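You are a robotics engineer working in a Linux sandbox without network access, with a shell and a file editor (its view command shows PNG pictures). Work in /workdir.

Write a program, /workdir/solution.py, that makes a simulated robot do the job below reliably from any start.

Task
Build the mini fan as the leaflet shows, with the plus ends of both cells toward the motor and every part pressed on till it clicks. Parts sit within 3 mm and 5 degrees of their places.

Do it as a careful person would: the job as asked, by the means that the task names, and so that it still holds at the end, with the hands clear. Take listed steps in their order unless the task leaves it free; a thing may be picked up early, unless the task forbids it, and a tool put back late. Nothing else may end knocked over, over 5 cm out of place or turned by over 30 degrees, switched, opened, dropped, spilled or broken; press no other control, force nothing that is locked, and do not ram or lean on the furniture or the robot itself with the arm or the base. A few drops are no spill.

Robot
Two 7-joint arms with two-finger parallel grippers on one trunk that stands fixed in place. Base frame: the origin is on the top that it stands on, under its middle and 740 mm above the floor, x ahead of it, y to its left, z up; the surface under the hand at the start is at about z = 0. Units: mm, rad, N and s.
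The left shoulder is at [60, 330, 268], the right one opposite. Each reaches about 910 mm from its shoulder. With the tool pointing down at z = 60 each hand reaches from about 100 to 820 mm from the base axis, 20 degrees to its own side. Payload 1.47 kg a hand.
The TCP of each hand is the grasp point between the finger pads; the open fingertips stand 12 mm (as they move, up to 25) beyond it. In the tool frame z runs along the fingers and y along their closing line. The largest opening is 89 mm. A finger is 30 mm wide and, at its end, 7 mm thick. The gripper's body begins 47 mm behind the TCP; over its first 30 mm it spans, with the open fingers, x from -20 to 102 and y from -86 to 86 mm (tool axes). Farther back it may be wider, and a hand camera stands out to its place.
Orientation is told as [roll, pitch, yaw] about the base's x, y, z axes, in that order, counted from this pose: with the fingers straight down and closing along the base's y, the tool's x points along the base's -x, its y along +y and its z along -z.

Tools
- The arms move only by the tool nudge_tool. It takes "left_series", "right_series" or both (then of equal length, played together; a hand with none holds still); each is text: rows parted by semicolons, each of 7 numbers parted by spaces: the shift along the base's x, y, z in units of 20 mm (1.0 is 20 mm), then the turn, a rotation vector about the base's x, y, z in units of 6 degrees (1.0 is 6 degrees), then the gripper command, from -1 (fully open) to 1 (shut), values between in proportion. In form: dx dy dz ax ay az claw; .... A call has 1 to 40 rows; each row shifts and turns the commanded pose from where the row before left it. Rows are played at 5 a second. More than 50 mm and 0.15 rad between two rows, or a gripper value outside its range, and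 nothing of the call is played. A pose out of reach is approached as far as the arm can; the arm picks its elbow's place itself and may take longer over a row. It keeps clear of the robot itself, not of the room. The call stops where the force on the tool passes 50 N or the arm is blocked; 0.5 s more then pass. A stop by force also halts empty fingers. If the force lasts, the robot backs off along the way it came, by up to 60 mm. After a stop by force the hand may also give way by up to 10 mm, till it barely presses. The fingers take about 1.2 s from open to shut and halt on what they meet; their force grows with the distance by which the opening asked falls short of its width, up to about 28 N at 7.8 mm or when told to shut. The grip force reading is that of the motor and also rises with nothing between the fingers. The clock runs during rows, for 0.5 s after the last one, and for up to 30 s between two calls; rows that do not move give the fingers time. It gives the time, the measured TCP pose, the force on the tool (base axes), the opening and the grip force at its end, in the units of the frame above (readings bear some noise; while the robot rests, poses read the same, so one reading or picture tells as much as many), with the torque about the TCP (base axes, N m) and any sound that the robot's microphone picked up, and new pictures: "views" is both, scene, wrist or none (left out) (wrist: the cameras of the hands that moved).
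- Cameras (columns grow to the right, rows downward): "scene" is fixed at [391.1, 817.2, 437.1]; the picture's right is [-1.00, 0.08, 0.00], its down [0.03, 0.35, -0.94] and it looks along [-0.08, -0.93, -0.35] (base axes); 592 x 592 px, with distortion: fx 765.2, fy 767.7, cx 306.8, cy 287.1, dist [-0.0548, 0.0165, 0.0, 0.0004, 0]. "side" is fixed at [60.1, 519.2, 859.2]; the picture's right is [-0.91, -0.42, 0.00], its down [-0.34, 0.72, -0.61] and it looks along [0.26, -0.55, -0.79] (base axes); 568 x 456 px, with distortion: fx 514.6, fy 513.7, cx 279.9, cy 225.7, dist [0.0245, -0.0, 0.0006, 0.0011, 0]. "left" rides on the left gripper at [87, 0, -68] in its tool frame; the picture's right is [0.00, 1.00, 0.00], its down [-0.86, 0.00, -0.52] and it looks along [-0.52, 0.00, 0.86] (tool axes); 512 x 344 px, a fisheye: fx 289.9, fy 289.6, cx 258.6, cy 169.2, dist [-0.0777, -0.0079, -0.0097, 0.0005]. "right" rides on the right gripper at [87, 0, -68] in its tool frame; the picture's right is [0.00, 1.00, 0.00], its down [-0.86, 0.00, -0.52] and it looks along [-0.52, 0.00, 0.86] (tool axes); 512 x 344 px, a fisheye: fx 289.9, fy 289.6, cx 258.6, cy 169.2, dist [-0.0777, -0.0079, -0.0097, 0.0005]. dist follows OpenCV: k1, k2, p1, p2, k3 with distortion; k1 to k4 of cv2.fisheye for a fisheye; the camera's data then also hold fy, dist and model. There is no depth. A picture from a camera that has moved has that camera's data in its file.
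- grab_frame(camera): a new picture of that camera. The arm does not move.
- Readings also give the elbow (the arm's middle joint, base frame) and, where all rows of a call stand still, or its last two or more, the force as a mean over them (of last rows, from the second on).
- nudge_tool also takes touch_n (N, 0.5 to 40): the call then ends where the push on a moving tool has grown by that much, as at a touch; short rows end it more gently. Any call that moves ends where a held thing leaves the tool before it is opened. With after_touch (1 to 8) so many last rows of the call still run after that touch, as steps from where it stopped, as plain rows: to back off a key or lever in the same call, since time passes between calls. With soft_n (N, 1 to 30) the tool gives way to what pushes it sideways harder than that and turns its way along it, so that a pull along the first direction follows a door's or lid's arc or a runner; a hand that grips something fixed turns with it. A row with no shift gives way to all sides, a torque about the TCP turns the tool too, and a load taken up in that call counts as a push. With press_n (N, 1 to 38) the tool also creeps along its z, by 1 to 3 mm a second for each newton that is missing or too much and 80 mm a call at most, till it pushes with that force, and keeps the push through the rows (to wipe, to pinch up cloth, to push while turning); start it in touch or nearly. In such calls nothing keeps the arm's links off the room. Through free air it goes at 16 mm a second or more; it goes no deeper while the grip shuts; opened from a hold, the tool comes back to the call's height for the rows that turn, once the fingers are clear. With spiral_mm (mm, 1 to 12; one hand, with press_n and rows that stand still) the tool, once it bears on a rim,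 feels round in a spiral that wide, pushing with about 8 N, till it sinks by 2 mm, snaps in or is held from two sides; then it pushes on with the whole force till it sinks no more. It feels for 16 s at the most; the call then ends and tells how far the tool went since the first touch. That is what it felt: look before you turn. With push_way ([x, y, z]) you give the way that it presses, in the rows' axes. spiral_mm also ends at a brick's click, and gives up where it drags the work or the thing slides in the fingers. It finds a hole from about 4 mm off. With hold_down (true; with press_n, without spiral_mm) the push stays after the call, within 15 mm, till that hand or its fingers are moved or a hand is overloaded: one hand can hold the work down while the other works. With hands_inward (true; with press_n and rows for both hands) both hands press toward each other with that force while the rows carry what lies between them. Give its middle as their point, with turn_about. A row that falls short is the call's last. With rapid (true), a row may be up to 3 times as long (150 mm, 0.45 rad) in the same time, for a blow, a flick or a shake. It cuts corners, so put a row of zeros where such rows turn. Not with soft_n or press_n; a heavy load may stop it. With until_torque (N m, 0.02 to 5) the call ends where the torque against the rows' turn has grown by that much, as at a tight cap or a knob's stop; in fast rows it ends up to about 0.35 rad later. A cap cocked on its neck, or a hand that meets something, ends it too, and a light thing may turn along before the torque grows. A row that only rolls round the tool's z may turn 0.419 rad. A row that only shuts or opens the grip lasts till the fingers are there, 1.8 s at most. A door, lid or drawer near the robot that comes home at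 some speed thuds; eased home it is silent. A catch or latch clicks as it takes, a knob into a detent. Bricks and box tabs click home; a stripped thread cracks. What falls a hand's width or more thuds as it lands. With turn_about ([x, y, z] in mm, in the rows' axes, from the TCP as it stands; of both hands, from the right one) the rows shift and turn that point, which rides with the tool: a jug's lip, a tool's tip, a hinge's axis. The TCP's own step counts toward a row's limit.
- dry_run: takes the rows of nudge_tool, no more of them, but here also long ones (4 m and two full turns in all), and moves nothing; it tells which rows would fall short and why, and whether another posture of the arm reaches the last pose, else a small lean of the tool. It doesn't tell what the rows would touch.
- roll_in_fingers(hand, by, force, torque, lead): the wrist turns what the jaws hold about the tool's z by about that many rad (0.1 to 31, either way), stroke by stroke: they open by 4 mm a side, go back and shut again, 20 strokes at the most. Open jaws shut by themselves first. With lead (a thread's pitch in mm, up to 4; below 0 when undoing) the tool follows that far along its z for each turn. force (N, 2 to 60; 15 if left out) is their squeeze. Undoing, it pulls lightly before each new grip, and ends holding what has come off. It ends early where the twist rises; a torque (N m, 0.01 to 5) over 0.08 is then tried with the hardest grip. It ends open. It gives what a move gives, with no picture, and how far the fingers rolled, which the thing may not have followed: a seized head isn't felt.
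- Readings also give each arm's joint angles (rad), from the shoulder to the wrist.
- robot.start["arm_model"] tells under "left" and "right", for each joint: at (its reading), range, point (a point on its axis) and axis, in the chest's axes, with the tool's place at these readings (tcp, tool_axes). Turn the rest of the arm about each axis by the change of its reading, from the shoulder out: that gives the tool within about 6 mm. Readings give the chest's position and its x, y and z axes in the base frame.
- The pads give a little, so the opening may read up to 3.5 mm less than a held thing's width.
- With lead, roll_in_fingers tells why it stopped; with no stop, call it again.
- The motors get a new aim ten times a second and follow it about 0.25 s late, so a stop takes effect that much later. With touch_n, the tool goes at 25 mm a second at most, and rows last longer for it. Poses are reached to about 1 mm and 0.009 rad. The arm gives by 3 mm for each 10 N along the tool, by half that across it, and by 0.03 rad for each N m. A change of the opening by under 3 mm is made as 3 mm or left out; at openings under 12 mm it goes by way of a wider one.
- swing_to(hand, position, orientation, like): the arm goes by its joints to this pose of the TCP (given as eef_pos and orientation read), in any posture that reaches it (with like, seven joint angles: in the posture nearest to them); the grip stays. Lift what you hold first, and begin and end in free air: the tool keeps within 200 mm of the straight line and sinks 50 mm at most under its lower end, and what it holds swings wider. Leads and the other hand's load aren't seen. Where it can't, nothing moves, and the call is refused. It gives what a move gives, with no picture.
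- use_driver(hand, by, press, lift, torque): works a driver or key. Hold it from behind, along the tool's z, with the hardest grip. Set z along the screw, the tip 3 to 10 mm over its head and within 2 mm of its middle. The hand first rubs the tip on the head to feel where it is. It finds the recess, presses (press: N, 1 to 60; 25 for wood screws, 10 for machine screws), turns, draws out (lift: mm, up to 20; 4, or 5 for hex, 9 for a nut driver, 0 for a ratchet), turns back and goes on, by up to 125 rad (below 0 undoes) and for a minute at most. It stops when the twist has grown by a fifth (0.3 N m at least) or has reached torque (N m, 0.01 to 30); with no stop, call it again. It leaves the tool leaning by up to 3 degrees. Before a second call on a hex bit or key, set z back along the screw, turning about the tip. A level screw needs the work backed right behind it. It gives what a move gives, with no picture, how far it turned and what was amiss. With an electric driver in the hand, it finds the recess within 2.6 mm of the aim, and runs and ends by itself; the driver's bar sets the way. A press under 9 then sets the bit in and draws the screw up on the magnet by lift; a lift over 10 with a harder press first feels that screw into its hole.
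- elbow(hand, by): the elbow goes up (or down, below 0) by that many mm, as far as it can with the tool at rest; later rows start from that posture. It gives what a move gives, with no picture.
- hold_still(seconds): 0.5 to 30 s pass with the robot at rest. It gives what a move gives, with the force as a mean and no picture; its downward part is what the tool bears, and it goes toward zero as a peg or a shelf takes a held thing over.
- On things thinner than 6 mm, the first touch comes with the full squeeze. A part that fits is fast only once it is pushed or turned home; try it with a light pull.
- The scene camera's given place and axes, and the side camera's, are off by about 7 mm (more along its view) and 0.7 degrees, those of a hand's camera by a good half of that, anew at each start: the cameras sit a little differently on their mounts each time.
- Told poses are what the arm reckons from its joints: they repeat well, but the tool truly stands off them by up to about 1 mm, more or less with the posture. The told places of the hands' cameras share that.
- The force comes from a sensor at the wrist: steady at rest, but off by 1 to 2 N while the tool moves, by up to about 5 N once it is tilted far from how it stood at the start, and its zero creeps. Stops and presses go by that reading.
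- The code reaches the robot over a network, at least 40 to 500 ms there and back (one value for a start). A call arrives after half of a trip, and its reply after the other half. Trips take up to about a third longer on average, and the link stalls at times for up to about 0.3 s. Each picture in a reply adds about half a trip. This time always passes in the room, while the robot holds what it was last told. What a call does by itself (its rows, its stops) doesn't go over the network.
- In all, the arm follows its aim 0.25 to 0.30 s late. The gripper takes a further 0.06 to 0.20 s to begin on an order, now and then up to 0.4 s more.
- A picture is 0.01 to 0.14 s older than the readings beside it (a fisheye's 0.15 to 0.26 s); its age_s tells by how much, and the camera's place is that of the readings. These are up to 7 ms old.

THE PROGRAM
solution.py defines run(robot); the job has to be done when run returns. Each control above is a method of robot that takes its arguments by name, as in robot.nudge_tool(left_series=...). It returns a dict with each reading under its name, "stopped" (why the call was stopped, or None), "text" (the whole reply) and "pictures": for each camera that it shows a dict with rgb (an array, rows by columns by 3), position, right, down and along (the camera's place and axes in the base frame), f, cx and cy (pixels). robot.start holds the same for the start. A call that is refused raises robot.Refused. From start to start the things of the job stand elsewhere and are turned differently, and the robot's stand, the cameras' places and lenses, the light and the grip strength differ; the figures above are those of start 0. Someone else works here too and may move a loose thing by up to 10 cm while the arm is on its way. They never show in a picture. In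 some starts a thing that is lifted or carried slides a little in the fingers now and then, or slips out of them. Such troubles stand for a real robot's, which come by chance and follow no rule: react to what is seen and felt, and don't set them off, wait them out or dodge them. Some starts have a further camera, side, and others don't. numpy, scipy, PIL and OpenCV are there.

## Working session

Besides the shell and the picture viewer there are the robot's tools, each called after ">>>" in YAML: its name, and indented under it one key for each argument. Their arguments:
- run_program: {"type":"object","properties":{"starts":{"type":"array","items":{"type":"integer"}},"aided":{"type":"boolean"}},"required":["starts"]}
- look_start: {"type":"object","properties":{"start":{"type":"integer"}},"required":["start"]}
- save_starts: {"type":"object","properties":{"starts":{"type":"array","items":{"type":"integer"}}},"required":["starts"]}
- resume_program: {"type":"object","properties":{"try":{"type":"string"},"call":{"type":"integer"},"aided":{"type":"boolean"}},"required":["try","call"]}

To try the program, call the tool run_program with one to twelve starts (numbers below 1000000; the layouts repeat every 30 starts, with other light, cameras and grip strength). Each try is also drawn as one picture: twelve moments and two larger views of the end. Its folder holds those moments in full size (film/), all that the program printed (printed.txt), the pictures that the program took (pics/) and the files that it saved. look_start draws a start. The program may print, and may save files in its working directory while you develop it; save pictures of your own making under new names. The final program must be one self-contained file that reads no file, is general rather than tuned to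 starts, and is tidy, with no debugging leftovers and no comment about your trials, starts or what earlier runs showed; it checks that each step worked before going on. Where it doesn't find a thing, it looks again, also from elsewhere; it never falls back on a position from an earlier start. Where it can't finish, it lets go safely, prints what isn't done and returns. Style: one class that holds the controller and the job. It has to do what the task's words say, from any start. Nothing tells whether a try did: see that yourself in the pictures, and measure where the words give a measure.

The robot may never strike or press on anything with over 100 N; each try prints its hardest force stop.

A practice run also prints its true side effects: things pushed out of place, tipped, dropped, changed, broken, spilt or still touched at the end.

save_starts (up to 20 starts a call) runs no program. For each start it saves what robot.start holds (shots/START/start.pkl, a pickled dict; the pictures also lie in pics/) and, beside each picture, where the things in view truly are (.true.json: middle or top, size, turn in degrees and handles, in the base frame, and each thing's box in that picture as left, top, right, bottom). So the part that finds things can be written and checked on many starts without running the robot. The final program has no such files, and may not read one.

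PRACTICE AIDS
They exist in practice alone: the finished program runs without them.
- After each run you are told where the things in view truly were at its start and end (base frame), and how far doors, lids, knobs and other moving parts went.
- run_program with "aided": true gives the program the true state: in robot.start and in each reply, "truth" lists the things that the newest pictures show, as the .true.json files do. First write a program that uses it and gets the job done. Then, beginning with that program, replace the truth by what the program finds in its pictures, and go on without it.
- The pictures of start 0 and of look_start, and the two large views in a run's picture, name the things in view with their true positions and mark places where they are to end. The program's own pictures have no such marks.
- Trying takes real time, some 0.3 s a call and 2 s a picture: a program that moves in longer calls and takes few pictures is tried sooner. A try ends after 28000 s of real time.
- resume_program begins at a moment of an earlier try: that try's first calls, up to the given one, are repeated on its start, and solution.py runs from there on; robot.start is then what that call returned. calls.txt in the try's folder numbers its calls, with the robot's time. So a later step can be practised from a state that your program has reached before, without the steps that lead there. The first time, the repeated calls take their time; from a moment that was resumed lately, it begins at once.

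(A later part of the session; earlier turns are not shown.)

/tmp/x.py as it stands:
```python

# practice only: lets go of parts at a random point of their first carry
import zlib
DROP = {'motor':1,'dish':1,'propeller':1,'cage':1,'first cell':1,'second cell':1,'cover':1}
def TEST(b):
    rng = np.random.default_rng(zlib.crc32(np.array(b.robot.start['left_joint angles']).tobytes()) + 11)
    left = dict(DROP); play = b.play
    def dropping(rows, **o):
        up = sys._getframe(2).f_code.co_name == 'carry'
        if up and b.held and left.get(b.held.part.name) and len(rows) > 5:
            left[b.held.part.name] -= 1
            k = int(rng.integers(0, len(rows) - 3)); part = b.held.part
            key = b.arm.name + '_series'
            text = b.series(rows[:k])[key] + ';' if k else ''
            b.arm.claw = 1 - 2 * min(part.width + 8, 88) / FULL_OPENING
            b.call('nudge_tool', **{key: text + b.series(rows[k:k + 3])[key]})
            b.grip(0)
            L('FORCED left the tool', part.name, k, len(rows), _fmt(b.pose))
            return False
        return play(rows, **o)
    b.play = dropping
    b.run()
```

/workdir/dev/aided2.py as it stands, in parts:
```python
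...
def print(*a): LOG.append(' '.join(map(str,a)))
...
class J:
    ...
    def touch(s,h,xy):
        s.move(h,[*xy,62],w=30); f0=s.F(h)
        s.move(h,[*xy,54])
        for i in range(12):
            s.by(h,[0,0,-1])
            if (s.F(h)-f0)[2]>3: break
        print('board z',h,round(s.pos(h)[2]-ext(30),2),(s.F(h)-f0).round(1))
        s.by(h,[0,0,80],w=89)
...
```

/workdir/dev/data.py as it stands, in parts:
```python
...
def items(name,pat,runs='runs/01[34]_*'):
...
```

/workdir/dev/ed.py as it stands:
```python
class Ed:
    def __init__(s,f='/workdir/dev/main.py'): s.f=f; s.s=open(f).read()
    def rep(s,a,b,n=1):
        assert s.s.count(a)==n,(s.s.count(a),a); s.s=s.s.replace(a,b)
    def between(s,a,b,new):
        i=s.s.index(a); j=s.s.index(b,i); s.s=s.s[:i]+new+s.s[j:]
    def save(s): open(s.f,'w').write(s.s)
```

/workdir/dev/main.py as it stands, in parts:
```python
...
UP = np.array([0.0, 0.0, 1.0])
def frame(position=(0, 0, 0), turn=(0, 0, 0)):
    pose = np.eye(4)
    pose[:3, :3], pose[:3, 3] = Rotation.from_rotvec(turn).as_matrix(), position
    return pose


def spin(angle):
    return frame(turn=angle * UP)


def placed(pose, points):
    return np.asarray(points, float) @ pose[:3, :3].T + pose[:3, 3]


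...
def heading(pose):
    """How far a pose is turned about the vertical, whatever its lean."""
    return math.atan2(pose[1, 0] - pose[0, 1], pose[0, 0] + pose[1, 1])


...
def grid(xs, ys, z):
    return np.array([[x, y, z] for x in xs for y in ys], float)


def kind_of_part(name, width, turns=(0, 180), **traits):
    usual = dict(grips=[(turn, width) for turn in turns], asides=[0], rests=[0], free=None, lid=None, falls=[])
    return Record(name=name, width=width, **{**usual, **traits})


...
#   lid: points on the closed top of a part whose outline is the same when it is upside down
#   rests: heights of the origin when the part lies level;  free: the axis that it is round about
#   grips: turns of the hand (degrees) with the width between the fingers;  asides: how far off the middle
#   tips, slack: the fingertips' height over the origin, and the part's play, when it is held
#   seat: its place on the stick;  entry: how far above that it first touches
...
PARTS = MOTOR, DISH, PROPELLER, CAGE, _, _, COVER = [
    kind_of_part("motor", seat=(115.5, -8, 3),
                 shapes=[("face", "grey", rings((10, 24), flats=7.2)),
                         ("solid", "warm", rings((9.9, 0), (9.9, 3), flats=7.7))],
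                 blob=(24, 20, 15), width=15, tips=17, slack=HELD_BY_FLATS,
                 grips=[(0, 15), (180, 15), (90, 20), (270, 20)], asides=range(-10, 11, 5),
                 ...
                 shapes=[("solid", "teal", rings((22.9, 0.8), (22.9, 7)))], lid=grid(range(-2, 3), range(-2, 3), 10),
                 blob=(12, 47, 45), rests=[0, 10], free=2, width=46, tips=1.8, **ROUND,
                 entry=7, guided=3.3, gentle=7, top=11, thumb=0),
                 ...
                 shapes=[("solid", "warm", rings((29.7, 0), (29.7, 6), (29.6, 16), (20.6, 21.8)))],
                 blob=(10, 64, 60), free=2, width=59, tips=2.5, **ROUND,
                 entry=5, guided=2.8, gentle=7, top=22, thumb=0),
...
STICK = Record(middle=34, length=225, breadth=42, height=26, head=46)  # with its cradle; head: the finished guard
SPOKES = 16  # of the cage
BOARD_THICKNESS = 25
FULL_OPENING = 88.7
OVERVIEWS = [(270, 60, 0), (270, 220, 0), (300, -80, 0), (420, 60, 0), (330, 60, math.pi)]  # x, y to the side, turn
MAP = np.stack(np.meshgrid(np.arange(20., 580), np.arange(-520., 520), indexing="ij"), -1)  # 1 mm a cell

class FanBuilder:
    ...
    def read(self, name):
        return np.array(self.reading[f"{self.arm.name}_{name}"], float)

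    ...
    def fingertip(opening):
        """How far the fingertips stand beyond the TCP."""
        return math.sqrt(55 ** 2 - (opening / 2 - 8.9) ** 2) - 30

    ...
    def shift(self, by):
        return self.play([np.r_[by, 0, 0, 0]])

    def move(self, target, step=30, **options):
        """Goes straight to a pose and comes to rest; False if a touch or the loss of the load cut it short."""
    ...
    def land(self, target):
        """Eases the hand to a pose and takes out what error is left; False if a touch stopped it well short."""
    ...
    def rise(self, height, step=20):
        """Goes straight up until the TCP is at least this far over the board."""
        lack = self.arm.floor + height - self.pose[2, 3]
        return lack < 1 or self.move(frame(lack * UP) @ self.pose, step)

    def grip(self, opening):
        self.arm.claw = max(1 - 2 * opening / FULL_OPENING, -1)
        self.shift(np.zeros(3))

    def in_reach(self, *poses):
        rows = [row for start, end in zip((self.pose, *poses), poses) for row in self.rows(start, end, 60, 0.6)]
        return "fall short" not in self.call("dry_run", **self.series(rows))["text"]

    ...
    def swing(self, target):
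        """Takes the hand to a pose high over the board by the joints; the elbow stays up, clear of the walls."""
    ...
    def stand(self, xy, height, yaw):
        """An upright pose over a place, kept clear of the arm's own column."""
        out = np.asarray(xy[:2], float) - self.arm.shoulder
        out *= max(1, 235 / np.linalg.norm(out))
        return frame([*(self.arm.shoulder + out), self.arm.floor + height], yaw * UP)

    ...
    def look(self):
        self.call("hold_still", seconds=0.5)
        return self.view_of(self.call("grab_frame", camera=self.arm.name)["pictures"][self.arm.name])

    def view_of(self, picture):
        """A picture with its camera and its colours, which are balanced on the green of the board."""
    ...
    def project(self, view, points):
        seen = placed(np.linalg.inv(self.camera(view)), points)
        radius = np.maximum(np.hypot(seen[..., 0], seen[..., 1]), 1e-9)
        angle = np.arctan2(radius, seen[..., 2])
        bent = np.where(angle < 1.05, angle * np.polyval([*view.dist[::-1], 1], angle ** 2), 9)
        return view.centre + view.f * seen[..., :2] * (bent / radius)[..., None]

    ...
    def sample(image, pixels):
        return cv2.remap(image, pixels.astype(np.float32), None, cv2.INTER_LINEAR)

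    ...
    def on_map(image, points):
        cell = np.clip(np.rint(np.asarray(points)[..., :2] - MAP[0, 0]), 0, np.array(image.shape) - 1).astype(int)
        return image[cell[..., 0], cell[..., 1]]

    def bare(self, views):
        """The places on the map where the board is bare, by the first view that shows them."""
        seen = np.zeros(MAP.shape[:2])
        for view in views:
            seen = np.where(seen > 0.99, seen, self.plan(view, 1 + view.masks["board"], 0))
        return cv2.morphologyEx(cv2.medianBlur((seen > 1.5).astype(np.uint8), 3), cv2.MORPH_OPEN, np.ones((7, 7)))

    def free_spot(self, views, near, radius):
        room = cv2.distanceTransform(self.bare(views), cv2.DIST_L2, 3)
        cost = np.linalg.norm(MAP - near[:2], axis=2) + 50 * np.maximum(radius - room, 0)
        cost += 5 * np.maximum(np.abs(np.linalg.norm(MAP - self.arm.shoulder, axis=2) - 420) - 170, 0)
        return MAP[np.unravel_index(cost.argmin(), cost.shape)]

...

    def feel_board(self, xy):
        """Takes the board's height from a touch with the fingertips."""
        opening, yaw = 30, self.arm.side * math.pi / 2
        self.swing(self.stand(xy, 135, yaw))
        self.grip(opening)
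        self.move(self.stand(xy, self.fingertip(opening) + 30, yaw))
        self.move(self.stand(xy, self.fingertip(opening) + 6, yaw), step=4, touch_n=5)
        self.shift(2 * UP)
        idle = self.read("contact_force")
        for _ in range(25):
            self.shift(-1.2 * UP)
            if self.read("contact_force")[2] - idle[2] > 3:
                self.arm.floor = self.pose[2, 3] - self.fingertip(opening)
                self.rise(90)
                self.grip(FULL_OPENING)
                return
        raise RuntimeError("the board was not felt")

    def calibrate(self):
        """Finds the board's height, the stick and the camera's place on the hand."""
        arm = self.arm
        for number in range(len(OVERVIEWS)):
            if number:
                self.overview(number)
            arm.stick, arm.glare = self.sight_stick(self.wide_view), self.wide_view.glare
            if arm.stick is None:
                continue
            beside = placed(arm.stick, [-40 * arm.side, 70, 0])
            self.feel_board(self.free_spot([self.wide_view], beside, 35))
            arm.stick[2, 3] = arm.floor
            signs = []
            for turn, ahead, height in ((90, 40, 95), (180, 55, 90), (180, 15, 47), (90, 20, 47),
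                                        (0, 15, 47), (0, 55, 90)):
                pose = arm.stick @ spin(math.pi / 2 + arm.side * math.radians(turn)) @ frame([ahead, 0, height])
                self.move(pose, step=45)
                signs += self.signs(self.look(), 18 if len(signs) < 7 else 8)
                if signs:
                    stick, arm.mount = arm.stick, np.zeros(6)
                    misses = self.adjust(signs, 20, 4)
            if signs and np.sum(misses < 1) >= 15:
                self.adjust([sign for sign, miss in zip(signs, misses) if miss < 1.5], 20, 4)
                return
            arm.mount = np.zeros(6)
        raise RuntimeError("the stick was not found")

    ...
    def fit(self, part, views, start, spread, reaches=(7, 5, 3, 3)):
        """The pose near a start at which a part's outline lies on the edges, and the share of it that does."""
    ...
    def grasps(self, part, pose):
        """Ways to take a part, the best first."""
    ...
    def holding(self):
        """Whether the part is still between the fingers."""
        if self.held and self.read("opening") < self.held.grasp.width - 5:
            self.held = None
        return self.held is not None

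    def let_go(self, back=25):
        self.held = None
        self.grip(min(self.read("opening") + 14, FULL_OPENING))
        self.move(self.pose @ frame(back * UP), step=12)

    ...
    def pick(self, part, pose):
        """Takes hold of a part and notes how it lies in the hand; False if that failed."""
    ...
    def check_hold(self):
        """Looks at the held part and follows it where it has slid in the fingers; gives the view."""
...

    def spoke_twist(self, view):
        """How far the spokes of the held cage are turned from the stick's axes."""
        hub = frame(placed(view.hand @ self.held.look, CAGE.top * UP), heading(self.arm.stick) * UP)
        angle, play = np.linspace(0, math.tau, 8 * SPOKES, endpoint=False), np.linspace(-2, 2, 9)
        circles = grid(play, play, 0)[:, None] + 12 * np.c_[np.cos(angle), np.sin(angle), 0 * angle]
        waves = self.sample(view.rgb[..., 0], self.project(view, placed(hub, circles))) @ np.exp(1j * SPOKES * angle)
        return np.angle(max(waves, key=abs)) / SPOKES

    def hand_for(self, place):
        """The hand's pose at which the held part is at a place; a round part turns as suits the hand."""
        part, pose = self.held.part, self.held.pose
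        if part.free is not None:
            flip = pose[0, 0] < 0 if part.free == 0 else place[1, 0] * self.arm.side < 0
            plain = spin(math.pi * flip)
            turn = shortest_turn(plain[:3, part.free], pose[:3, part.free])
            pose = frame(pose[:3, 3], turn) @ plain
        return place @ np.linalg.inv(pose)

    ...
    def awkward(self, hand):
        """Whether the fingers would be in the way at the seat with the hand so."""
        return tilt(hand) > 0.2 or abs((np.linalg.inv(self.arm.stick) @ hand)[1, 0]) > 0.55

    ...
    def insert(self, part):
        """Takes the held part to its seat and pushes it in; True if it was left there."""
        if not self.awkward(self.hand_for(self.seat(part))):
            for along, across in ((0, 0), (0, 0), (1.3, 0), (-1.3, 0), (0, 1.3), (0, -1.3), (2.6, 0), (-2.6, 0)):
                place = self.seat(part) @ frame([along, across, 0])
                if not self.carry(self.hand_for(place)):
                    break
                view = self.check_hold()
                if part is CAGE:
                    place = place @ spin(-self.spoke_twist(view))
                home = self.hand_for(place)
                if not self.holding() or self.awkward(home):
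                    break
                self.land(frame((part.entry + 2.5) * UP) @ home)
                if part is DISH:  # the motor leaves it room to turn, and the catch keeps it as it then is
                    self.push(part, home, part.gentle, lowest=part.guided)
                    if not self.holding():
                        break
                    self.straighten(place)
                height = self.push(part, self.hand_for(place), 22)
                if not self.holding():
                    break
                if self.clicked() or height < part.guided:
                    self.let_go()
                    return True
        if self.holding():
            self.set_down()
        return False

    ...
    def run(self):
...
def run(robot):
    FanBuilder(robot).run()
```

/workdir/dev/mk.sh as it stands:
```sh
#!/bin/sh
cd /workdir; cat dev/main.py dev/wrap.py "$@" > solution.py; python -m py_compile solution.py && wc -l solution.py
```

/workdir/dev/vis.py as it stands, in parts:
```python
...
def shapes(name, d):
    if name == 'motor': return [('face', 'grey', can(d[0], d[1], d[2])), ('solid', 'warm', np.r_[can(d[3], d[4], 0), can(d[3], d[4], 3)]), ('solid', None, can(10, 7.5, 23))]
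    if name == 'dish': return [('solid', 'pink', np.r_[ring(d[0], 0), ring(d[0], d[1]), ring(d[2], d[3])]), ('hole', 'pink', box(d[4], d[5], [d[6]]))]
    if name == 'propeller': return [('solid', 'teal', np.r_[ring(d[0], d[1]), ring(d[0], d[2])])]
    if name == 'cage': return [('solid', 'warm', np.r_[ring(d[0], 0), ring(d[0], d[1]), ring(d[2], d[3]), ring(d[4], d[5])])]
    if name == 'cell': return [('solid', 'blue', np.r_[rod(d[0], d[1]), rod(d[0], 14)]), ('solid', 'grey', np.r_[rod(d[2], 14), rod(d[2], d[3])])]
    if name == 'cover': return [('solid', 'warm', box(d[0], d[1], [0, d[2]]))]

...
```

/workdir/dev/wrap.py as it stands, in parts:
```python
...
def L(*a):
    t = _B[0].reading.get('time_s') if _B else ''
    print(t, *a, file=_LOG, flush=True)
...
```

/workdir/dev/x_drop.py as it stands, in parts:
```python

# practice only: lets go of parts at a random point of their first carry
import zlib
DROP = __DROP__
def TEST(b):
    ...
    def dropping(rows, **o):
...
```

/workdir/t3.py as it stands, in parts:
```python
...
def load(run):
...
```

View /workdir/m1.png

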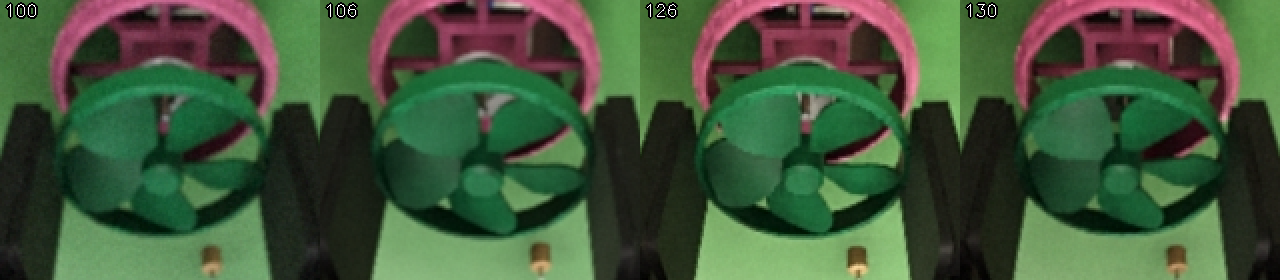

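```bash
cd /workdir && cp dev/main.py dev/main_v039.py && python - <<'EOF'
import sys; sys.path.insert(0,'dev')
from ed import Ed
e=Ed()
# spokes and blades
e.rep('''SPOKES = 16  # of the cage
''','')
e.rep('''rests=[0], free=None, lid=None, falls=[])
    return Record(name=name''','''rests=[0], falls=[],
                 free=None, lid=None, spokes=None)
    return Record(name=name''')
e.rep('''#   rests: heights of the origin when the part lies level;  free: the axis that it is round about
''','''#   rests: heights of the origin when the part lies level;  free: the axis that it is round about
#   spokes: the number of its spokes or blades, with the radius and height of a circle through them
''')
e.rep('''rests=[0, 10], free=2, width=46,''','''rests=[0, 10], free=2, spokes=(5, 16, 4), width=46,''')
e.rep('''blob=(10, 64, 60), free=2, width=59,''','''blob=(10, 64, 60), free=2, spokes=(16, 16, 22), width=59,''')
e.between('    def spoke_twist(self, view):','    def hand_for(self, place):','''    def spoke_twist(self, part, view):
        """How far the spokes or blades of the held part are turned from the stick's axes."""
        count, radius, height = part.spokes
        hub = frame(placed(view.hand @ self.held.look, height * UP), heading(self.arm.stick) * UP)
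        angle, play = np.linspace(0, math.tau, 160, endpoint=False), np.linspace(-1, 1, 5)
        circles = grid(play, play, 0)[:, None] + radius * np.c_[np.cos(angle), np.sin(angle), 0 * angle]
        covered = self.sample(view.masks[part.shapes[0][1]], self.project(view, placed(hub, circles)))
        return np.angle(max(covered @ np.exp(1j * count * angle), key=abs)) / count

''')
e.rep('''                if part is CAGE:
                    place = place @ spin(-self.spoke_twist(view))
                home = self.hand_for(place)
                if not self.holding() or self.awkward(home):
                    break
''','''                if not self.holding() or self.awkward(self.hand_for(place)):
                    break
                if part.spokes:
                    place = place @ spin(-self.spoke_twist(part, view))
                home = self.hand_for(place)
''')
# the board's height
e.rep('''    def free_spot(self, views, near, radius):
        room = cv2.distanceTransform(self.bare(views), cv2.DIST_L2, 3)
        cost = np.linalg.norm(MAP - near[:2], axis=2) + 50 * np.maximum(radius - room, 0)
''','''    def room(self, views):
        """For each place on the map, how far round it the board is bare."""
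        return cv2.distanceTransform(self.bare(views), cv2.DIST_L2, 3)

    def free_spot(self, views, near, radius):
        cost = np.linalg.norm(MAP - near[:2], axis=2) + 50 * np.maximum(radius - self.room(views), 0)
''')
e.between('    def feel_board(self, xy):','    def calibrate(self):','''    def touch(self, xy):
        """The height at which the fingertips meet something at a place; None if they don't."""
        opening, yaw, height = 30, self.arm.side * math.pi / 2, None
        self.swing(self.stand(xy, 135, yaw))
        self.grip(opening)
        self.move(self.stand(xy, self.fingertip(opening) + 30, yaw))
        self.move(self.stand(xy, self.fingertip(opening) + 6, yaw), step=4, touch_n=5)
        self.shift(2 * UP)
        idle = self.read("contact_force")
        for _ in range(25):
            self.shift(-1.2 * UP)
            if self.read("contact_force")[2] - idle[2] > 3:
                height = self.pose[2, 3] - self.fingertip(opening)
                break
        self.rise(100)
        self.grip(FULL_OPENING)
        return height

    def feel_board(self, near):
        """Takes the board's height from a touch, once a look has shown that nothing else lay under the hand."""
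        views = [self.wide_view]
        for _ in range(5):
            spot = self.free_spot(views, near, 45)
            height = self.touch(spot)
            views.insert(0, self.look())
            if height is not None and self.on_map(self.room(views), spot) > 34:
                self.arm.floor = height
                return
        raise RuntimeError("the board was not felt")

''')
e.rep('''            beside = placed(arm.stick, [-40 * arm.side, 70, 0])
            self.feel_board(self.free_spot([self.wide_view], beside, 35))
''','''            self.feel_board(placed(arm.stick, [-40 * arm.side, 70, 0]))
''')
e.rep('np.arange(20., 580)','np.arange(-110., 580)')
e.save()
EOF
awk 'length>120' dev/main.py
cat > dev/spk3.py <<'EOF'
import sys, glob, json, os, cv2, numpy as np, math
sys.path.insert(0,'dev')
from main import *
class Rob: start={}
b=FanBuilder(Rob())
def view(f):
    j=json.load(open(f[:-4]+'.json')); j['rgb']=cv2.imread(f)[...,::-1].copy()
    b.reading={'right_eef_pos':[0,0,0],'right_orientation':[0,0,0]}; b.arm=b.arms[1]
    return b.view_of(j)
b.arms[1].stick=spin(-math.pi/2)
out={}
for d in sorted(glob.glob('runs/03[679]_start*')):
    fs=sorted(glob.glob(d+'/pics/*_right.png')); z=[json.load(open(f[:-4]+'.json'))['position'][2] for f in fs]
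    kp=[k for k in range(2,len(fs)) if 126<z[k-1]<130.5 and 126<z[k-2]<130.5 and 160<z[k]<172][-1]
    kc=[k for k in range(kp+1,len(fs)) if z[k-1]<140 and 165<z[k]<176][-1]
    for part,k,dz,alts in ((PROPELLER,kp,23.8,[(5,16,4),(5,15,4),(5,17,4)]),(CAGE,kc,22.5,[(16,16,22),(16,12,22),(16,14,22),(16,17,22)])):
        v=view(fs[k])
        hand=v.told@np.linalg.inv(np.array([[0,.857,.516,-87],[1,0,0,0],[0,.516,-.857,68],[0,0,0,1.]]))
        pose,share=b.fit(part,[v],frame(hand[:3,3]-[0,0,dz],-math.pi/2*UP),(6,6,6,.04,.04,.1),(24,16,10,7,5,3,3))
        b.held=Record(look=pose)
        for a in alts:
            part.spokes=a; out.setdefault((part.name,a),[]).append('%.0f'%math.degrees(b.spoke_twist(part,v)))
for k,v in out.items(): print(k,' '.join(v))
EOF
python dev/spk3.py
```

```text
('propeller', (5, 16, 4)) 3 2 2 1 2 1 -1 1 2 3 1 0 3 2 2 1 2 1 3 1 3 2 3 1 1 2 -3 -1 3 1 5 2 1 2 0 1
('propeller', (5, 15, 4)) 3 2 2 3 3 3 -1 3 2 2 2 2 3 2 2 1 2 1 2 1 3 2 -3 2 1 2 -3 1 2 2 4 2 1 2 1 2
('propeller', (5, 17, 4)) 1 0 0 2 1 3 -3 1 1 -0 1 0 3 -0 -0 -0 1 1 1 0 2 1 1 0 -0 2 -4 -1 0 2 6 1 1 -1 0 0
('cage', (16, 16, 22)) 1 0 0 0 2 2 0 -1 0 -0 0 -0 -0 6 0 -1 -2 2 -2 -0 1 1 0 1 -2 -1 1 0 -1 0 -0 3 0 -0 1 -1
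('cage', (16, 12, 22)) 0 -1 0 0 1 0 0 -0 -0 -0 1 0 1 5 -0 -1 -1 1 -3 -1 -3 -0 1 -0 -1 1 -0 0 -0 0 1 4 0 1 0 -2
('cage', (16, 14, 22)) 1 -0 0 0 1 1 0 0 0 0 0 0 1 6 -0 -1 -1 2 -2 -1 0 0 0 -0 -1 -0 0 1 -1 0 -1 4 0 0 0 -0
('cage', (16, 17, 22)) 2 2 3 3 3 2 1 -1 3 -2 -1 -1 2 4 1 -2 2 4 -1 -3 -3 2 1 -2 -3 1 -2 2 -2 3 1 2 0 -2 -1 -2
```

```bash
cd /workdir && python - <<'EOF'
import sys; sys.path.insert(0,'dev')
from ed import Ed
e=Ed()
e.rep('''        angle, play = np.linspace(0, math.tau, 160, endpoint=False), np.linspace(-1, 1, 5)
        circles = grid(play, play, 0)[:, None] + radius * np.c_[np.cos(angle), np.sin(angle), 0 * angle]
        covered = self.sample(view.masks[part.shapes[0][1]], self.project(view, placed(hub, circles)))
        return np.angle(max(covered @ np.exp(1j * count * angle), key=abs)) / count
''','''        angle = np.linspace(0, math.tau, 160, endpoint=False)
        pixels = self.project(view, placed(hub, radius * np.c_[np.cos(angle), np.sin(angle), 0 * angle]))
        covered = self.sample(view.masks[part.shapes[0][1]], pixels[None])[0]
        return np.angle(covered @ np.exp(1j * count * angle)) / count
''')
e.rep('spokes=(16, 16, 22)','spokes=(16, 14, 22)')
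e.save()
s=open('dev/spk3.py').read()
s=s.replace("[(5,16,4),(5,15,4),(5,17,4)]","[(5,16,4)]").replace("[(16,16,22),(16,12,22),(16,14,22),(16,17,22)]","[(16,14,22)]")
s=s.replace("""            part.spokes=a; out.setdefault((part.name,a),[]).append('%.0f'%math.degrees(b.spoke_twist(part,v)))""",
"""          for off in ((0,0,0),(.9,0,0),(-.9,0,0),(0,.9,0),(0,-.9,0)):
            b.held=Record(look=pose@frame(off)); part.spokes=a; out.setdefault((part.name,off),[]).append('%d'%round(math.degrees(b.spoke_twist(part,v))))""")
open('dev/spk3.py','w').write(s)
EOF
python dev/spk3.py
```

```text
('propeller', (0, 0, 0)) 1 0 0 1 0 1 -3 0 1 1 0 0 1 0 0 -1 0 0 1 -1 1 0 0 -1 0 -1 -5 -1 0 1 5 1 0 0 0 0
('propeller', (0.9, 0, 0)) 3 2 2 3 3 3 -1 2 2 3 2 2 3 2 2 2 2 2 2 1 3 2 3 1 2 2 -3 1 3 3 7 3 2 2 2 2
('propeller', (-0.9, 0, 0)) -2 -2 -2 -2 -1 -2 -5 -2 -2 -1 -3 -3 -2 -2 -3 -3 -3 -3 -2 -4 -1 -2 -3 -3 -3 -3 -8 -4 -2 -2 3 -2 -3 -2 -2 -2
('propeller', (0, 0.9, 0)) 1 0 0 1 1 1 -3 0 1 0 0 -1 1 -1 0 -1 0 0 0 -1 1 0 0 0 0 -1 -5 -1 0 1 5 1 0 0 0 0
('propeller', (0, -0.9, 0)) 1 1 0 1 1 1 -2 0 1 1 0 0 1 0 0 -1 0 0 0 -1 2 0 0 0 0 0 -5 -1 0 0 5 1 0 0 0 0
('cage', (0, 0, 0)) 0 0 0 0 0 0 0 0 0 0 0 0 0 6 0 -1 -1 1 -2 -1 0 0 0 0 -1 0 0 0 -1 1 -1 4 0 0 0 0
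('cage', (0.9, 0, 0)) 0 1 1 0 0 0 0 0 -1 1 0 0 0 5 -1 0 0 1 -4 0 1 1 0 0 -1 0 1 0 -1 0 -1 3 0 -1 0 0
('cage', (-0.9, 0, 0)) 1 -1 0 0 1 1 1 0 0 0 0 0 1 6 0 -1 0 2 -2 -1 0 1 0 0 -1 0 0 1 -1 0 -1 4 0 0 1 0
('cage', (0, 0.9, 0)) 2 1 1 1 2 1 1 1 2 1 2 1 2 7 0 1 0 3 -1 1 2 1 1 1 0 2 1 1 0 1 0 4 1 1 1 1
('cage', (0, -0.9, 0)) -1 -2 0 -1 -1 0 -1 0 -2 0 -1 -1 0 4 -1 -2 -1 0 -3 -2 -1 -1 0 -1 -2 -2 -1 0 -1 -1 -2 4 0 -2 0 -2
```

```bash
cd /workdir && python - <<'EOF'
import sys; sys.path.insert(0,'dev')
from ed import Ed
e=Ed()
e.rep(''' where it has slid in the fingers; gives the view."""''',''' where it has slid in the fingers."""''')
e.rep('''@ held.pose, look
        return view
''','''@ held.pose, look
''')
e.rep('''    def spoke_twist(self, part, view):''','''    def spoke_twist(self, part):''')
e.rep('''        count, radius, height = part.spokes
        hub = frame(placed(view.hand @ self.held.look, height * UP), heading(self.arm.stick) * UP)
''','''        view, (count, radius, height) = self.look(), part.spokes
        pose = self.fit(part, [view], view.hand @ self.held.look, part.slack)[0]
        hub = frame(placed(pose, height * UP), heading(self.arm.stick) * UP)
''')
e.rep('''                view = self.check_hold()
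''','''                self.check_hold()
''')
e.rep('self.spoke_twist(part, view)','self.spoke_twist(part)')
e.save()
EOF
cat dev/drop.sh; cat dev/x_roll.py; ls dev/*.py dev/*.sh | tr '\n' ' '
```

```text
#!/bin/sh
# drop.sh "{'dish':1}" seed
cd /workdir; sed -e "s/__DROP__/$1/; s/__SEED__/$2/" dev/x_drop.py > /tmp/x.py; dev/mk.sh /tmp/x.py

# practice only: topples the motor and rolls a cell away
import zlib
def TEST(b):
    seed = zlib.crc32(np.array(b.robot.start['left_joint angles']).tobytes())
    rng = np.random.default_rng(seed + 1); build = b.build_in
    first = [False]; find = b.find
    def refind(part):
        if first[0]: b.attempt = max(b.attempt, 1)
        return find(part)
    b.find = refind
    def spoiled(part):
        first[0] = False; b.attempt = 0
        if part is PARTS[4]: return build(part)
        if part is not MOTOR and part is not PARTS[5]:
            if len(b.done) > 5: raise RuntimeError('end of test')
            return b.done.append(part)
        lie, pose = b.find(part)
        if part is MOTOR:
            flat = rng.random() < 0.5; L('SPOIL motor flat', flat)
            fake = Record(**{**vars(part), 'grips': [(90, 20)], 'width': 20, 'slack': (3, 3, 3, .004, .004, .004)}) if flat else part
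            b.pick(fake, pose); b.rise(110)
            spot = placed(b.arm.stick, [rng.uniform(110, 150), -75, 0])
            h = frame([*spot[:2], b.arm.floor + 100], math.radians(-90 + rng.uniform(-20, 60)) * UP) @ frame(turn=[0, math.radians(72), 0])
            b.move(h); b.move(frame(-52 * UP) @ h, step=10, touch_n=5); b.let_go(50); b.rise(130)
        elif b.pick(part, pose):
            kind = rng.choice(['far', 'far', 'far', 'near', 'cradle', 'cradle']); L('SPOIL cell', kind)
            x, y, v = dict(far=(rng.uniform(-100, 100), 100, 25), near=(rng.uniform(-100, 100), -115, -20), cradle=(rng.uniform(-70, 60), -62, 12))[kind]
            hand = b.hand_for(b.arm.stick @ frame([x, y - 2 * v * (kind != 'cradle'), 11], rng.uniform(-.15, .15) * UP))
            b.carry(hand); b.move(hand, step=10)
            key = b.arm.name + '_series'; row = np.array([v, 0, 0, 0, 0, 0.])
            text = b.series([row])[key]; b.arm.claw = 1 - 2 * 40 / FULL_OPENING
            b.call('nudge_tool', **{key: text + ';' + b.series([row + [0, 0, 15, 0, 0, 0], np.array([0, 0, 30, 0, 0, 0.])])[key]})
            b.held = None; b.rise(100)
        L('SPOILED'); first[0] = True; build(part)
    b.build_in = spoiled
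    b.run()
dev/aided1.py dev/aided2.py dev/base.py dev/data.py dev/dm.py dev/drop.sh dev/ed.py dev/geo.py dev/kin.py dev/l2.sh dev/lg.sh dev/light.sh dev/main.py dev/main_v036.py dev/main_v039.py dev/main_v1.py dev/main_v2.py dev/mk.sh dev/mont.py dev/p.sh dev/seq.py dev/sheet.py dev/sm.py dev/spk.py dev/spk2.py dev/spk3.py dev/v1.py dev/vis.py dev/wrap.py dev/x_cage.py dev/x_drop.py dev/x_flip.py dev/x_lie.py dev/x_light.py dev/x_roll.py dev/x_state.py dev/x_t.py dev/x_twist.py dev/x_yaw.py 
```

```bash
cd /workdir && cat > dev/x_rear.py <<'EOF'

# practice only: lays a cell on the table behind the shoulders, then fits it
import zlib
def TEST(b):
    seed = zlib.crc32(np.array(b.robot.start['left_joint angles']).tobytes())
    rng = np.random.default_rng(seed + __SEED__); build = b.build_in
    find = b.find
    def refind(part):
        b.attempt = max(b.attempt, 1)
        return find(part)
    def spoiled(part):
        b.attempt = 0
        if part is PARTS[4]: return build(part)
        if part is not PARTS[5]:
            if len(b.done) > 5: raise RuntimeError('end of test')
            return b.done.append(part)
        for _ in range(3):
            lie, pose = b.find(part)
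            if b.pick(part, pose) and b.rise(60) and b.holding(): break
            b.attempt += 1
        xy = np.array([rng.uniform(-75, 25), rng.choice([130, 180, 230])]); print('REAR', xy.round()); L('REAR', xy)
        pose = frame([*xy, b.arm.floor - 25 + 7.5], (-math.pi / 2 + rng.uniform(-.2, .2)) * UP)
        b.move(b.stand([150, 150], 110, math.pi / 2))
        options = [g for g in b.grasps(part, pose) if g.plain and g.opening > 30]
        for g in options:
            if b.in_reach(g.hand @ frame(90 * UP), g.hand): break
        else: raise RuntimeError('cannot lay it there')
        b.move(g.hand @ frame(90 * UP)); b.land(g.hand); b.let_go(60); b.rise(120)
        b.move(b.stand([250, 150], 135, math.pi / 2))
        L('SPOILED'); b.find = refind; build(part)
    b.build_in = spoiled
    b.run()
EOF
sed 's/__SEED__/1/' dev/x_rear.py > /tmp/x.py; sh dev/mk.sh /tmp/x.py
```

```text
1187 solution.py
```

>>> run_program:
  starts: [130,132,101,102,119,127]
  aided: true

```text
start 130: the program ran to its end; ended at 547 s after 403 calls; force stops 0; side effects: none; picture: runs/040_start130/film.png
truly, at the start (base frame, mm): fan motor middle [280.0, -195.0, 42.0], turned -90.0 degrees; guard dish middle [285.0, -270.0, 31.0], turned -90.0 degrees; fan propeller middle [370.0, -190.0, 41.0], turned -90.0 degrees; guard cage middle [385.0, -270.0, 36.0], turned -90.0 degrees; blue cell middle [265.0, 180.0, 32.0], turned -90.0 degrees; blue cell middle [315.0, 180.0, 32.0], turned -90.0 degrees; battery cover middle [420.0, 180.0, 35.0], turned -90.0 degrees; mini fan leaflet middle [618.0, -61.0, 133.0], turned -88.0 degrees; fan stick middle [358.0, -5.0, 38.0], turned -90.0 degrees; mini fan board middle [350.0, -25.0, 21.0], turned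 -90.0 degrees
truly, at the end (base frame, mm): fan motor middle [280.0, -195.0, 42.0], turned -90.0 degrees; guard dish middle [285.0, -270.0, 31.0], turned -90.0 degrees; fan propeller middle [370.0, -190.0, 41.0], turned -90.0 degrees; guard cage middle [385.0, -270.0, 36.0], turned -90.0 degrees; blue cell middle [360.0, 0.0, 45.0], turned -90.0 degrees; blue cell middle [360.0, 56.0, 45.0], turned -90.0 degrees; battery cover middle [424.0, 180.0, 35.0], turned -90.0 degrees
REAR [-28. 180.]
Stopped: end of test. Not fitted: cover

start 132: the program ran to its end; ended at 551 s after 407 calls; force stops 0; side effects: none; picture: runs/040_start132/film.png
truly, at the start (base frame, mm): fan motor middle [280.0, -145.0, 42.0], turned -90.0 degrees; guard dish middle [285.0, -220.0, 31.0], turned -90.0 degrees; fan propeller middle [370.0, -140.0, 41.0], turned -90.0 degrees; guard cage middle [385.0, -220.0, 36.0], turned -90.0 degrees; blue cell middle [265.0, 230.0, 32.0], turned -90.0 degrees; blue cell middle [315.0, 230.0, 32.0], turned -90.0 degrees; battery cover middle [420.0, 230.0, 35.0], turned -90.0 degrees; fan stick middle [357.0, 45.0, 38.0], turned -90.0 degrees; mini fan board middle [350.0, 25.0, 21.0], turned -90.0 degrees; mini fan leaflet middle [625.0, 76.0, 133.0], turned -89.0 degrees
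truly, at the end (base frame, mm): fan motor middle [280.0, -145.0, 42.0], turned -90.0 degrees; guard dish middle [285.0, -220.0, 31.0], turned -90.0 degrees; fan propeller middle [370.0, -140.0, 41.0], turned -90.0 degrees; guard cage middle [385.0, -220.0, 36.0], turned -90.0 degrees; blue cell middle [359.0, 51.0, 44.0], turned -90.0 degrees; blue cell middle [-15.0, 131.0, 7.0], turned -94.0 degrees; battery cover middle [420.0, 230.0, 35.0], turned -90.0 degrees
REAR [-12. 130.]
Stopped: the second cell is out of reach. Not fitted: second cell, cover

start 101: the program ran to its end; ended at 397 s after 317 calls; force stops 0; side effects: none; picture: runs/040_start101/film.png
truly, at the start (base frame, mm): fan motor middle [280.0, -145.0, 42.0], turned -90.0 degrees; guard dish middle [285.0, -220.0, 31.0], turned -90.0 degrees; fan propeller middle [370.0, -140.0, 41.0], turned -90.0 degrees; guard cage middle [385.0, -220.0, 36.0], turned -90.0 degrees; blue cell middle [265.0, 230.0, 32.0], turned -90.0 degrees; blue cell middle [315.0, 230.0, 32.0], turned -90.0 degrees; battery cover middle [420.0, 230.0, 35.0], turned -90.0 degrees; fan stick middle [357.0, 45.0, 38.0], turned -90.0 degrees; mini fan board middle [350.0, 25.0, 21.0], turned -90.0 degrees; mini fan leaflet middle [613.0, 20.0, 133.0], turned -91.0 degrees
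truly, at the end (base frame, mm): fan motor middle [280.0, -145.0, 42.0], turned -90.0 degrees; guard dish middle [285.0, -220.0, 31.0], turned -90.0 degrees; fan propeller middle [370.0, -140.0, 41.0], turned -90.0 degrees; guard cage middle [385.0, -220.0, 36.0], turned -90.0 degrees; blue cell middle [360.0, 51.0, 44.0], turned -90.0 degrees; blue cell middle [-8.0, 231.0, 7.0], turned -87.0 degrees; battery cover middle [420.0, 230.0, 35.0], turned -90.0 degrees
REAR [-10. 230.]
Stopped: the second cell is out of reach. Not fitted: second cell, cover

start 102: the program ran to its end; ended at 276 s after 296 calls; force stops 0; side effects: none; picture: runs/040_start102/film.png
truly, at the start (base frame, mm): fan motor middle [280.0, -145.0, 42.0], turned -90.0 degrees; guard dish middle [285.0, -220.0, 31.0], turned -90.0 degrees; fan propeller middle [370.0, -140.0, 41.0], turned -90.0 degrees; guard cage middle [385.0, -220.0, 36.0], turned -90.0 degrees; blue cell middle [265.0, 230.0, 32.0], turned -90.0 degrees; blue cell middle [315.0, 230.0, 32.0], turned -90.0 degrees; battery cover middle [420.0, 230.0, 35.0], turned -90.0 degrees; fan stick middle [357.0, 45.0, 38.0], turned -90.0 degrees; mini fan board middle [350.0, 25.0, 21.0], turned -90.0 degrees; mini fan leaflet middle [625.0, 76.0, 133.0], turned -89.0 degrees
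truly, at the end (base frame, mm): fan motor middle [280.0, -145.0, 42.0], turned -90.0 degrees; guard dish middle [285.0, -220.0, 31.0], turned -90.0 degrees; fan propeller middle [370.0, -140.0, 41.0], turned -90.0 degrees; guard cage middle [385.0, -220.0, 36.0], turned -90.0 degrees; blue cell middle [-46.0, 231.0, 7.0], turned -97.0 degrees; blue cell middle [360.0, 52.0, 44.0], turned -90.0 degrees; battery cover middle [420.0, 230.0, 35.0], turned -90.0 degrees
REAR [-46. 230.]
Stopped: the second cell is out of reach. Not fitted: second cell, cover

start 119: the program ran to its end; ended at 273 s after 207 calls; force stops 1, the hardest at 50 N; side effects: none; picture: runs/040_start119/film.png
truly, at the start (base frame, mm): fan motor middle [280.0, -145.0, 42.0], turned -90.0 degrees; guard dish middle [285.0, -220.0, 31.0], turned -90.0 degrees; fan propeller middle [370.0, -140.0, 41.0], turned -90.0 degrees; guard cage middle [385.0, -220.0, 36.0], turned -90.0 degrees; blue cell middle [265.0, 230.0, 32.0], turned -90.0 degrees; blue cell middle [315.0, 230.0, 32.0], turned -90.0 degrees; battery cover middle [420.0, 230.0, 35.0], turned -90.0 degrees; fan stick middle [357.0, 45.0, 38.0], turned -90.0 degrees; mini fan board middle [350.0, 25.0, 21.0], turned -90.0 degrees; mini fan leaflet middle [626.0, 49.0, 133.0], turned -88.0 degrees
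truly, at the end (base frame, mm): fan motor middle [280.0, -145.0, 42.0], turned -90.0 degrees; guard dish middle [285.0, -220.0, 31.0], turned -90.0 degrees; fan propeller middle [370.0, -140.0, 41.0], turned -90.0 degrees; guard cage middle [385.0, -220.0, 36.0], turned -90.0 degrees; blue cell middle [360.0, 51.0, 45.0], turned -90.0 degrees; blue cell middle [-30.0, 179.0, 7.0], turned -90.0 degrees; battery cover middle [420.0, 230.0, 35.0], turned -90.0 degrees
REAR [-32. 180.]
Stopped: the left arm is blocked. Not fitted: second cell, cover

start 127: the program ran to its end; ended at 459 s after 351 calls; force stops 0; side effects: fan cell on the floor; picture: runs/040_start127/film.png
truly, at the start (base frame, mm): fan motor middle [280.0, -145.0, 42.0], turned -90.0 degrees; guard dish middle [285.0, -220.0, 31.0], turned -90.0 degrees; fan propeller middle [370.0, -140.0, 41.0], turned -90.0 degrees; guard cage middle [385.0, -220.0, 36.0], turned -90.0 degrees; blue cell middle [265.0, 230.0, 32.0], turned -90.0 degrees; blue cell middle [315.0, 230.0, 32.0], turned -90.0 degrees; battery cover middle [420.0, 230.0, 35.0], turned -90.0 degrees; fan stick middle [357.0, 45.0, 38.0], turned -90.0 degrees; mini fan board middle [350.0, 25.0, 21.0], turned -90.0 degrees; mini fan leaflet middle [630.0, 54.0, 133.0], turned -88.0 degrees
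truly, at the end (base frame, mm): fan motor middle [280.0, -145.0, 42.0], turned -90.0 degrees; guard dish middle [285.0, -220.0, 31.0], turned -90.0 degrees; fan propeller middle [370.0, -140.0, 41.0], turned -90.0 degrees; guard cage middle [385.0, -220.0, 36.0], turned -90.0 degrees; blue cell middle [-114.0, 107.0, -733.0], turned 78.0 degrees; blue cell middle [360.0, 52.0, 45.0], turned -91.0 degrees; battery cover middle [420.0, 230.0, 35.0], turned -90.0 degrees
REAR [-18. 230.]
Stopped: the second cell was not found. Not fitted: second cell, cover
```

```bash
cd /workdir && for s in 119 132 101 102; do echo "== $s"; sed -n '/SPOILED/,$p' runs/040_start$s/log.txt | grep -vE "   pic|match|hollow|sight .*=> \[\]" | cut -c1-230 | awk '/fall short/{n++; if(n>2) next} {print}' | tail -14; done; grep -E "feel_board" runs/040_start13[02]/log.txt | cut -c1-150
```

```text
== 119
221.4    swing left [2.196, -1.688, -1.021, 2.693, -1.114, 1.909, 0.225] -> [0.986, -0.468, -0.061, 2.279, -0.031, 1.33, -2.203] [270.0, 60.0, 299.9]
228.0    swing left [0.988, -0.469, -0.063, 2.279, -0.031, 1.33, -2.201] -> [0.988, -0.469, -0.063, 2.279, -0.031, 1.33, -2.201] [270.0, 60.2, 299.8]
231.2    swing left [0.988, -0.469, -0.063, 2.279, -0.031, 1.33, -2.201] -> [0.696, -0.873, -0.141, 2.517, -0.106, 1.489, -2.525] [269.5, 220.2, 300.0]
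234.9    swing left [0.698, -0.867, -0.14, 2.513, -0.108, 1.491, -2.524] -> [1.0, -0.012, 0.04, 1.848, 0.002, 1.307, -2.105] [300.1, -79.9, 299.6]
239.8    swing left [1.0, -0.012, 0.04, 1.848, 0.002, 1.307, -2.105] -> [0.935, -0.464, -0.019, 2.276, -0.014, 1.33, -2.218] [270.7, 59.7, 300.0]
244.3    swing left [0.935, -0.464, -0.019, 2.276, -0.014, 1.33, -2.218] -> [0.696, -0.873, -0.141, 2.517, -0.106, 1.487, -2.527] [270.0, 220.5, 299.8]
247.9    swing left [0.696, -0.867, -0.14, 2.513, -0.108, 1.489, -2.525] -> [0.984, -0.017, 0.054, 1.852, 0.002, 1.307, -2.103] [300.2, -79.0, 300.8]
253.7    swing left [0.986, -0.014, 0.056, 1.85, 0.002, 1.304, -2.1] -> [0.782, -0.099, -0.129, 1.944, -0.012, 1.297, -2.485] [419.5, 59.0, 299.5]
258.8    swing left [0.78, -0.101, -0.131, 1.946, -0.012, 1.295, -2.489] -> [0.717, -0.333, 0.059, 2.169, 0.019, 1.3, 0.764] [329.6, 60.1, 300.0]
265.7 sight second cell view => [blob[-32.0, 189.0]39x20] 
265.7    !! swing_to stopped (left hand): the force on the tool passed its limit at 50 N (the readings are from after the stop); the commanded pose is now the measured one
265.7    swing left [0.717, -0.332, 0.059, 2.169, 0.019, 1.3, 0.764] -> [1.482, -0.815, 0.337, 2.71, 0.318, 1.445, 0.021] [-28.3, 140.5, 203.4]
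269.9    swing left [1.436, -0.785, 0.258, 2.295, 0.246, 1.831, 0.049] -> [-0.524, -0.689, -0.04, 2.297, -0.021, 1.536, -2.126] [289.5, 480.5, 345.0]
273.2 END done 5
== 132
471.4    swing left [0.995, -0.016, 0.047, 1.852, 0.0, 1.306, -2.1] -> [0.93, -0.464, -0.016, 2.278, -0.007, 1.328, -2.224] [270.1, 59.2, 300.0]
477.9    swing left [0.93, -0.468, -0.016, 2.279, -0.007, 1.33, -2.224] -> [0.695, -0.871, -0.14, 2.517, -0.106, 1.489, -2.524] [269.6, 220.3, 299.4]
482.7    swing left [0.695, -0.867, -0.136, 2.515, -0.106, 1.491, -2.522] -> [0.998, -0.014, 0.044, 1.85, -0.003, 1.309, -2.096] [300.4, -78.9, 299.8]
489.6    swing left [0.998, -0.01, 0.045, 1.847, -0.003, 1.309, -2.094] -> [0.792, -0.099, -0.143, 1.944, -0.016, 1.297, -2.484] [420.8, 61.2, 299.6]
494.4    swing left [0.792, -0.101, -0.141, 1.944, -0.014, 1.299, -2.484] -> [0.742, -0.332, 0.037, 2.168, 0.012, 1.302, 0.777] [330.3, 60.6, 300.2]
502.5 sight second cell view => [blob[-17.0, 140.0]38x21] 
502.5 REFUSED swing_to it found no way there; nothing moved
502.5    !! nudge_tool left hand out of reach, approached as far as the arm can: row 14 (row 14: the arm would meet the robot's body; short by 8.0 mm and 0.035 rad)
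508.8 sight second cell view => [blob[-14.0, 139.0]40x14] 
508.8    !! nudge_tool left hand out of reach, approached as far as the arm can: row 1 (row 1: the arm would meet the robot's body; short by 28.0 mm and 0.07 rad)
512.1 locate second cell [view,view] blob[-14.0, 139.0]40x14 => [second cell,P(-14.5,146.0,0.0|0.0,18.3,86.5)] 
512.1 sits second cell P(-14.5,146.0,0.0|0.0,18.3,86.5) => False 
547.3    swing left [1.487, -0.904, 0.251, 2.379, 0.199, 1.649, 0.223] -> [-0.529, -0.693, -0.033, 2.3, -0.019, 1.532, -2.121] [290.0, 480.1, 344.6]
551.1 END done 5
== 101
320.4    swing left [0.988, -0.012, 0.054, 1.847, 0.002, 1.311, -2.1] -> [0.96, -0.471, -0.04, 2.283, -0.021, 1.326, -2.21] [270.1, 60.4, 299.5]
325.1    swing left [0.962, -0.469, -0.04, 2.281, -0.023, 1.328, -2.21] -> [0.695, -0.871, -0.138, 2.515, -0.106, 1.492, -2.529] [269.5, 220.6, 300.2]
329.9    swing left [0.695, -0.869, -0.138, 2.513, -0.106, 1.492, -2.527] -> [1.014, -0.014, 0.028, 1.85, 0.0, 1.306, -2.096] [299.4, -80.3, 300.0]
335.2    swing left [1.014, -0.016, 0.028, 1.852, 0.0, 1.304, -2.098] -> [0.812, -0.101, -0.155, 1.946, -0.019, 1.293, -2.478] [419.2, 58.3, 299.6]
341.5    swing left [0.81, -0.103, -0.157, 1.948, -0.019, 1.293, -2.484] -> [0.74, -0.332, 0.038, 2.168, 0.014, 1.306, 0.777] [329.6, 60.3, 300.4]
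349.3 sight second cell view => [blob[-8.0, 236.0]36x17] 
349.3    swing left [0.74, -0.33, 0.038, 2.166, 0.014, 1.304, 0.775] -> [2.567, -0.794, 0.065, 2.932, 0.054, 1.002, 1.012] [-144.5, 214.4, 145.3]
354.4 sight second cell view => [blob[-9.0, 241.0]41x17] 
358.5 locate second cell [view,view] blob[-9.0, 241.0]41x17 => [second cell,P(-8.6,232.0,7.0|0.0,-0.0,-87.1)] 
358.5 sits second cell P(-8.6,232.0,7.0|0.0,-0.0,-87.1) => False 
358.5    !! dry_run left hand would fall short: row 4, 5 (row 4: the arm would meet the robot's body; short by 3.0 mm and 0.052 rad; no clear posture reaches the last pose from here)
358.5    !! dry_run left hand would fall short: row 4, 5 (row 4: the arm would meet the robot's body; short by 7.0 mm and 0.105 rad; no clear posture reaches the last pose from here)
392.2    swing left [2.374, -0.838, -0.086, 2.374, -0.066, 1.602, 0.744] -> [-0.525, -0.689, -0.035, 2.299, -0.023, 1.536, -2.121] [290.2, 480.0, 344.7]
396.5 END done 5
== 102
228.0    swing left [0.99, -0.016, 0.051, 1.85, 0.0, 1.307, -2.098] -> [0.958, -0.469, -0.042, 2.279, -0.019, 1.332, -2.213] [270.7, 61.0, 300.3]
232.3    swing left [0.96, -0.468, -0.04, 2.278, -0.019, 1.332, -2.21] -> [0.696, -0.869, -0.141, 2.515, -0.106, 1.491, -2.524] [269.8, 220.5, 299.8]
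235.9    swing left [0.696, -0.867, -0.14, 2.513, -0.106, 1.491, -2.524] -> [0.99, -0.017, 0.051, 1.854, 0.0, 1.304, -2.1] [299.8, -79.9, 299.9]
241.2    swing left [0.99, -0.017, 0.051, 1.854, 0.0, 1.304, -2.1] -> [0.789, -0.099, -0.134, 1.946, -0.017, 1.293, -2.482] [419.8, 59.2, 299.4]
246.1    swing left [0.787, -0.103, -0.134, 1.948, -0.017, 1.293, -2.484] -> [0.737, -0.33, 0.04, 2.166, 0.017, 1.304, 0.77] [330.2, 60.2, 300.2]
252.7 sight second cell view => [blob[-46.0, 235.0]39x20] 
252.7    swing left [0.737, -0.33, 0.04, 2.166, 0.017, 1.304, 0.768] -> [2.714, -0.794, 0.073, 2.932, 0.058, 1.004, 1.157] [-159.0, 247.1, 145.1]
257.0 sight second cell view => [blob[-45.0, 239.0]40x16] 
260.1 locate second cell [view,view] blob[-45.0, 239.0]40x16 => [second cell,P(-46.9,230.6,7.2|0.0,-0.0,-97.0)] 
260.1 sits second cell P(-46.9,230.6,7.2|0.0,-0.0,-97.0) => False 
260.1    !! dry_run left hand would fall short: row 3 (row 3: joint 1, 4 at its end (1 is at the shoulder); short by 33.0 mm and 0.0 rad; another posture of the arm reaches the last pose)
260.1    !! dry_run left hand would fall short: row 3 (row 3: joint 1, 4 at its end (1 is at the shoulder); short by 33.0 mm and 0.0 rad; another posture of the arm reaches the last pose)
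271.0    swing left [2.543, -0.836, -0.063, 2.372, -0.049, 1.602, 0.934] -> [-0.524, -0.693, -0.04, 2.3, -0.021, 1.534, -2.124] [289.8, 480.5, 344.9]
275.7 END done 5
runs/040_start130/log.txt:37.5    pic 1 0_feel_board [([280.0, -195.0, 42.0], -90.0, 0, 25.0)]
runs/040_start130/log.txt:37.5 feel_board [423.5, 74.0, 25.0] => None 25.54
runs/040_start130/log.txt:96.5    pic 9 0_feel_board [([280.0, -195.0, 42.0], -90.0, 0, 25.0)]
runs/040_start130/log.txt:96.5 feel_board [429.77, -15.61, 25.0] => None 25.34
runs/040_start132/log.txt:40.2    pic 1 0_feel_board [([280.0, -145.0, 42.0], -90.0, 0, 25.0)]
runs/040_start132/log.txt:40.2 feel_board [425.0, 118.5, 25.0] => None 25.24
runs/040_start132/log.txt:109.2    pic 9 0_feel_board [([280.0, -145.0, 42.0], -90.0, 0, 25.0)]
runs/040_start132/log.txt:109.2 feel_board [432.5, 39.0, 25.0] => None 25.54
```

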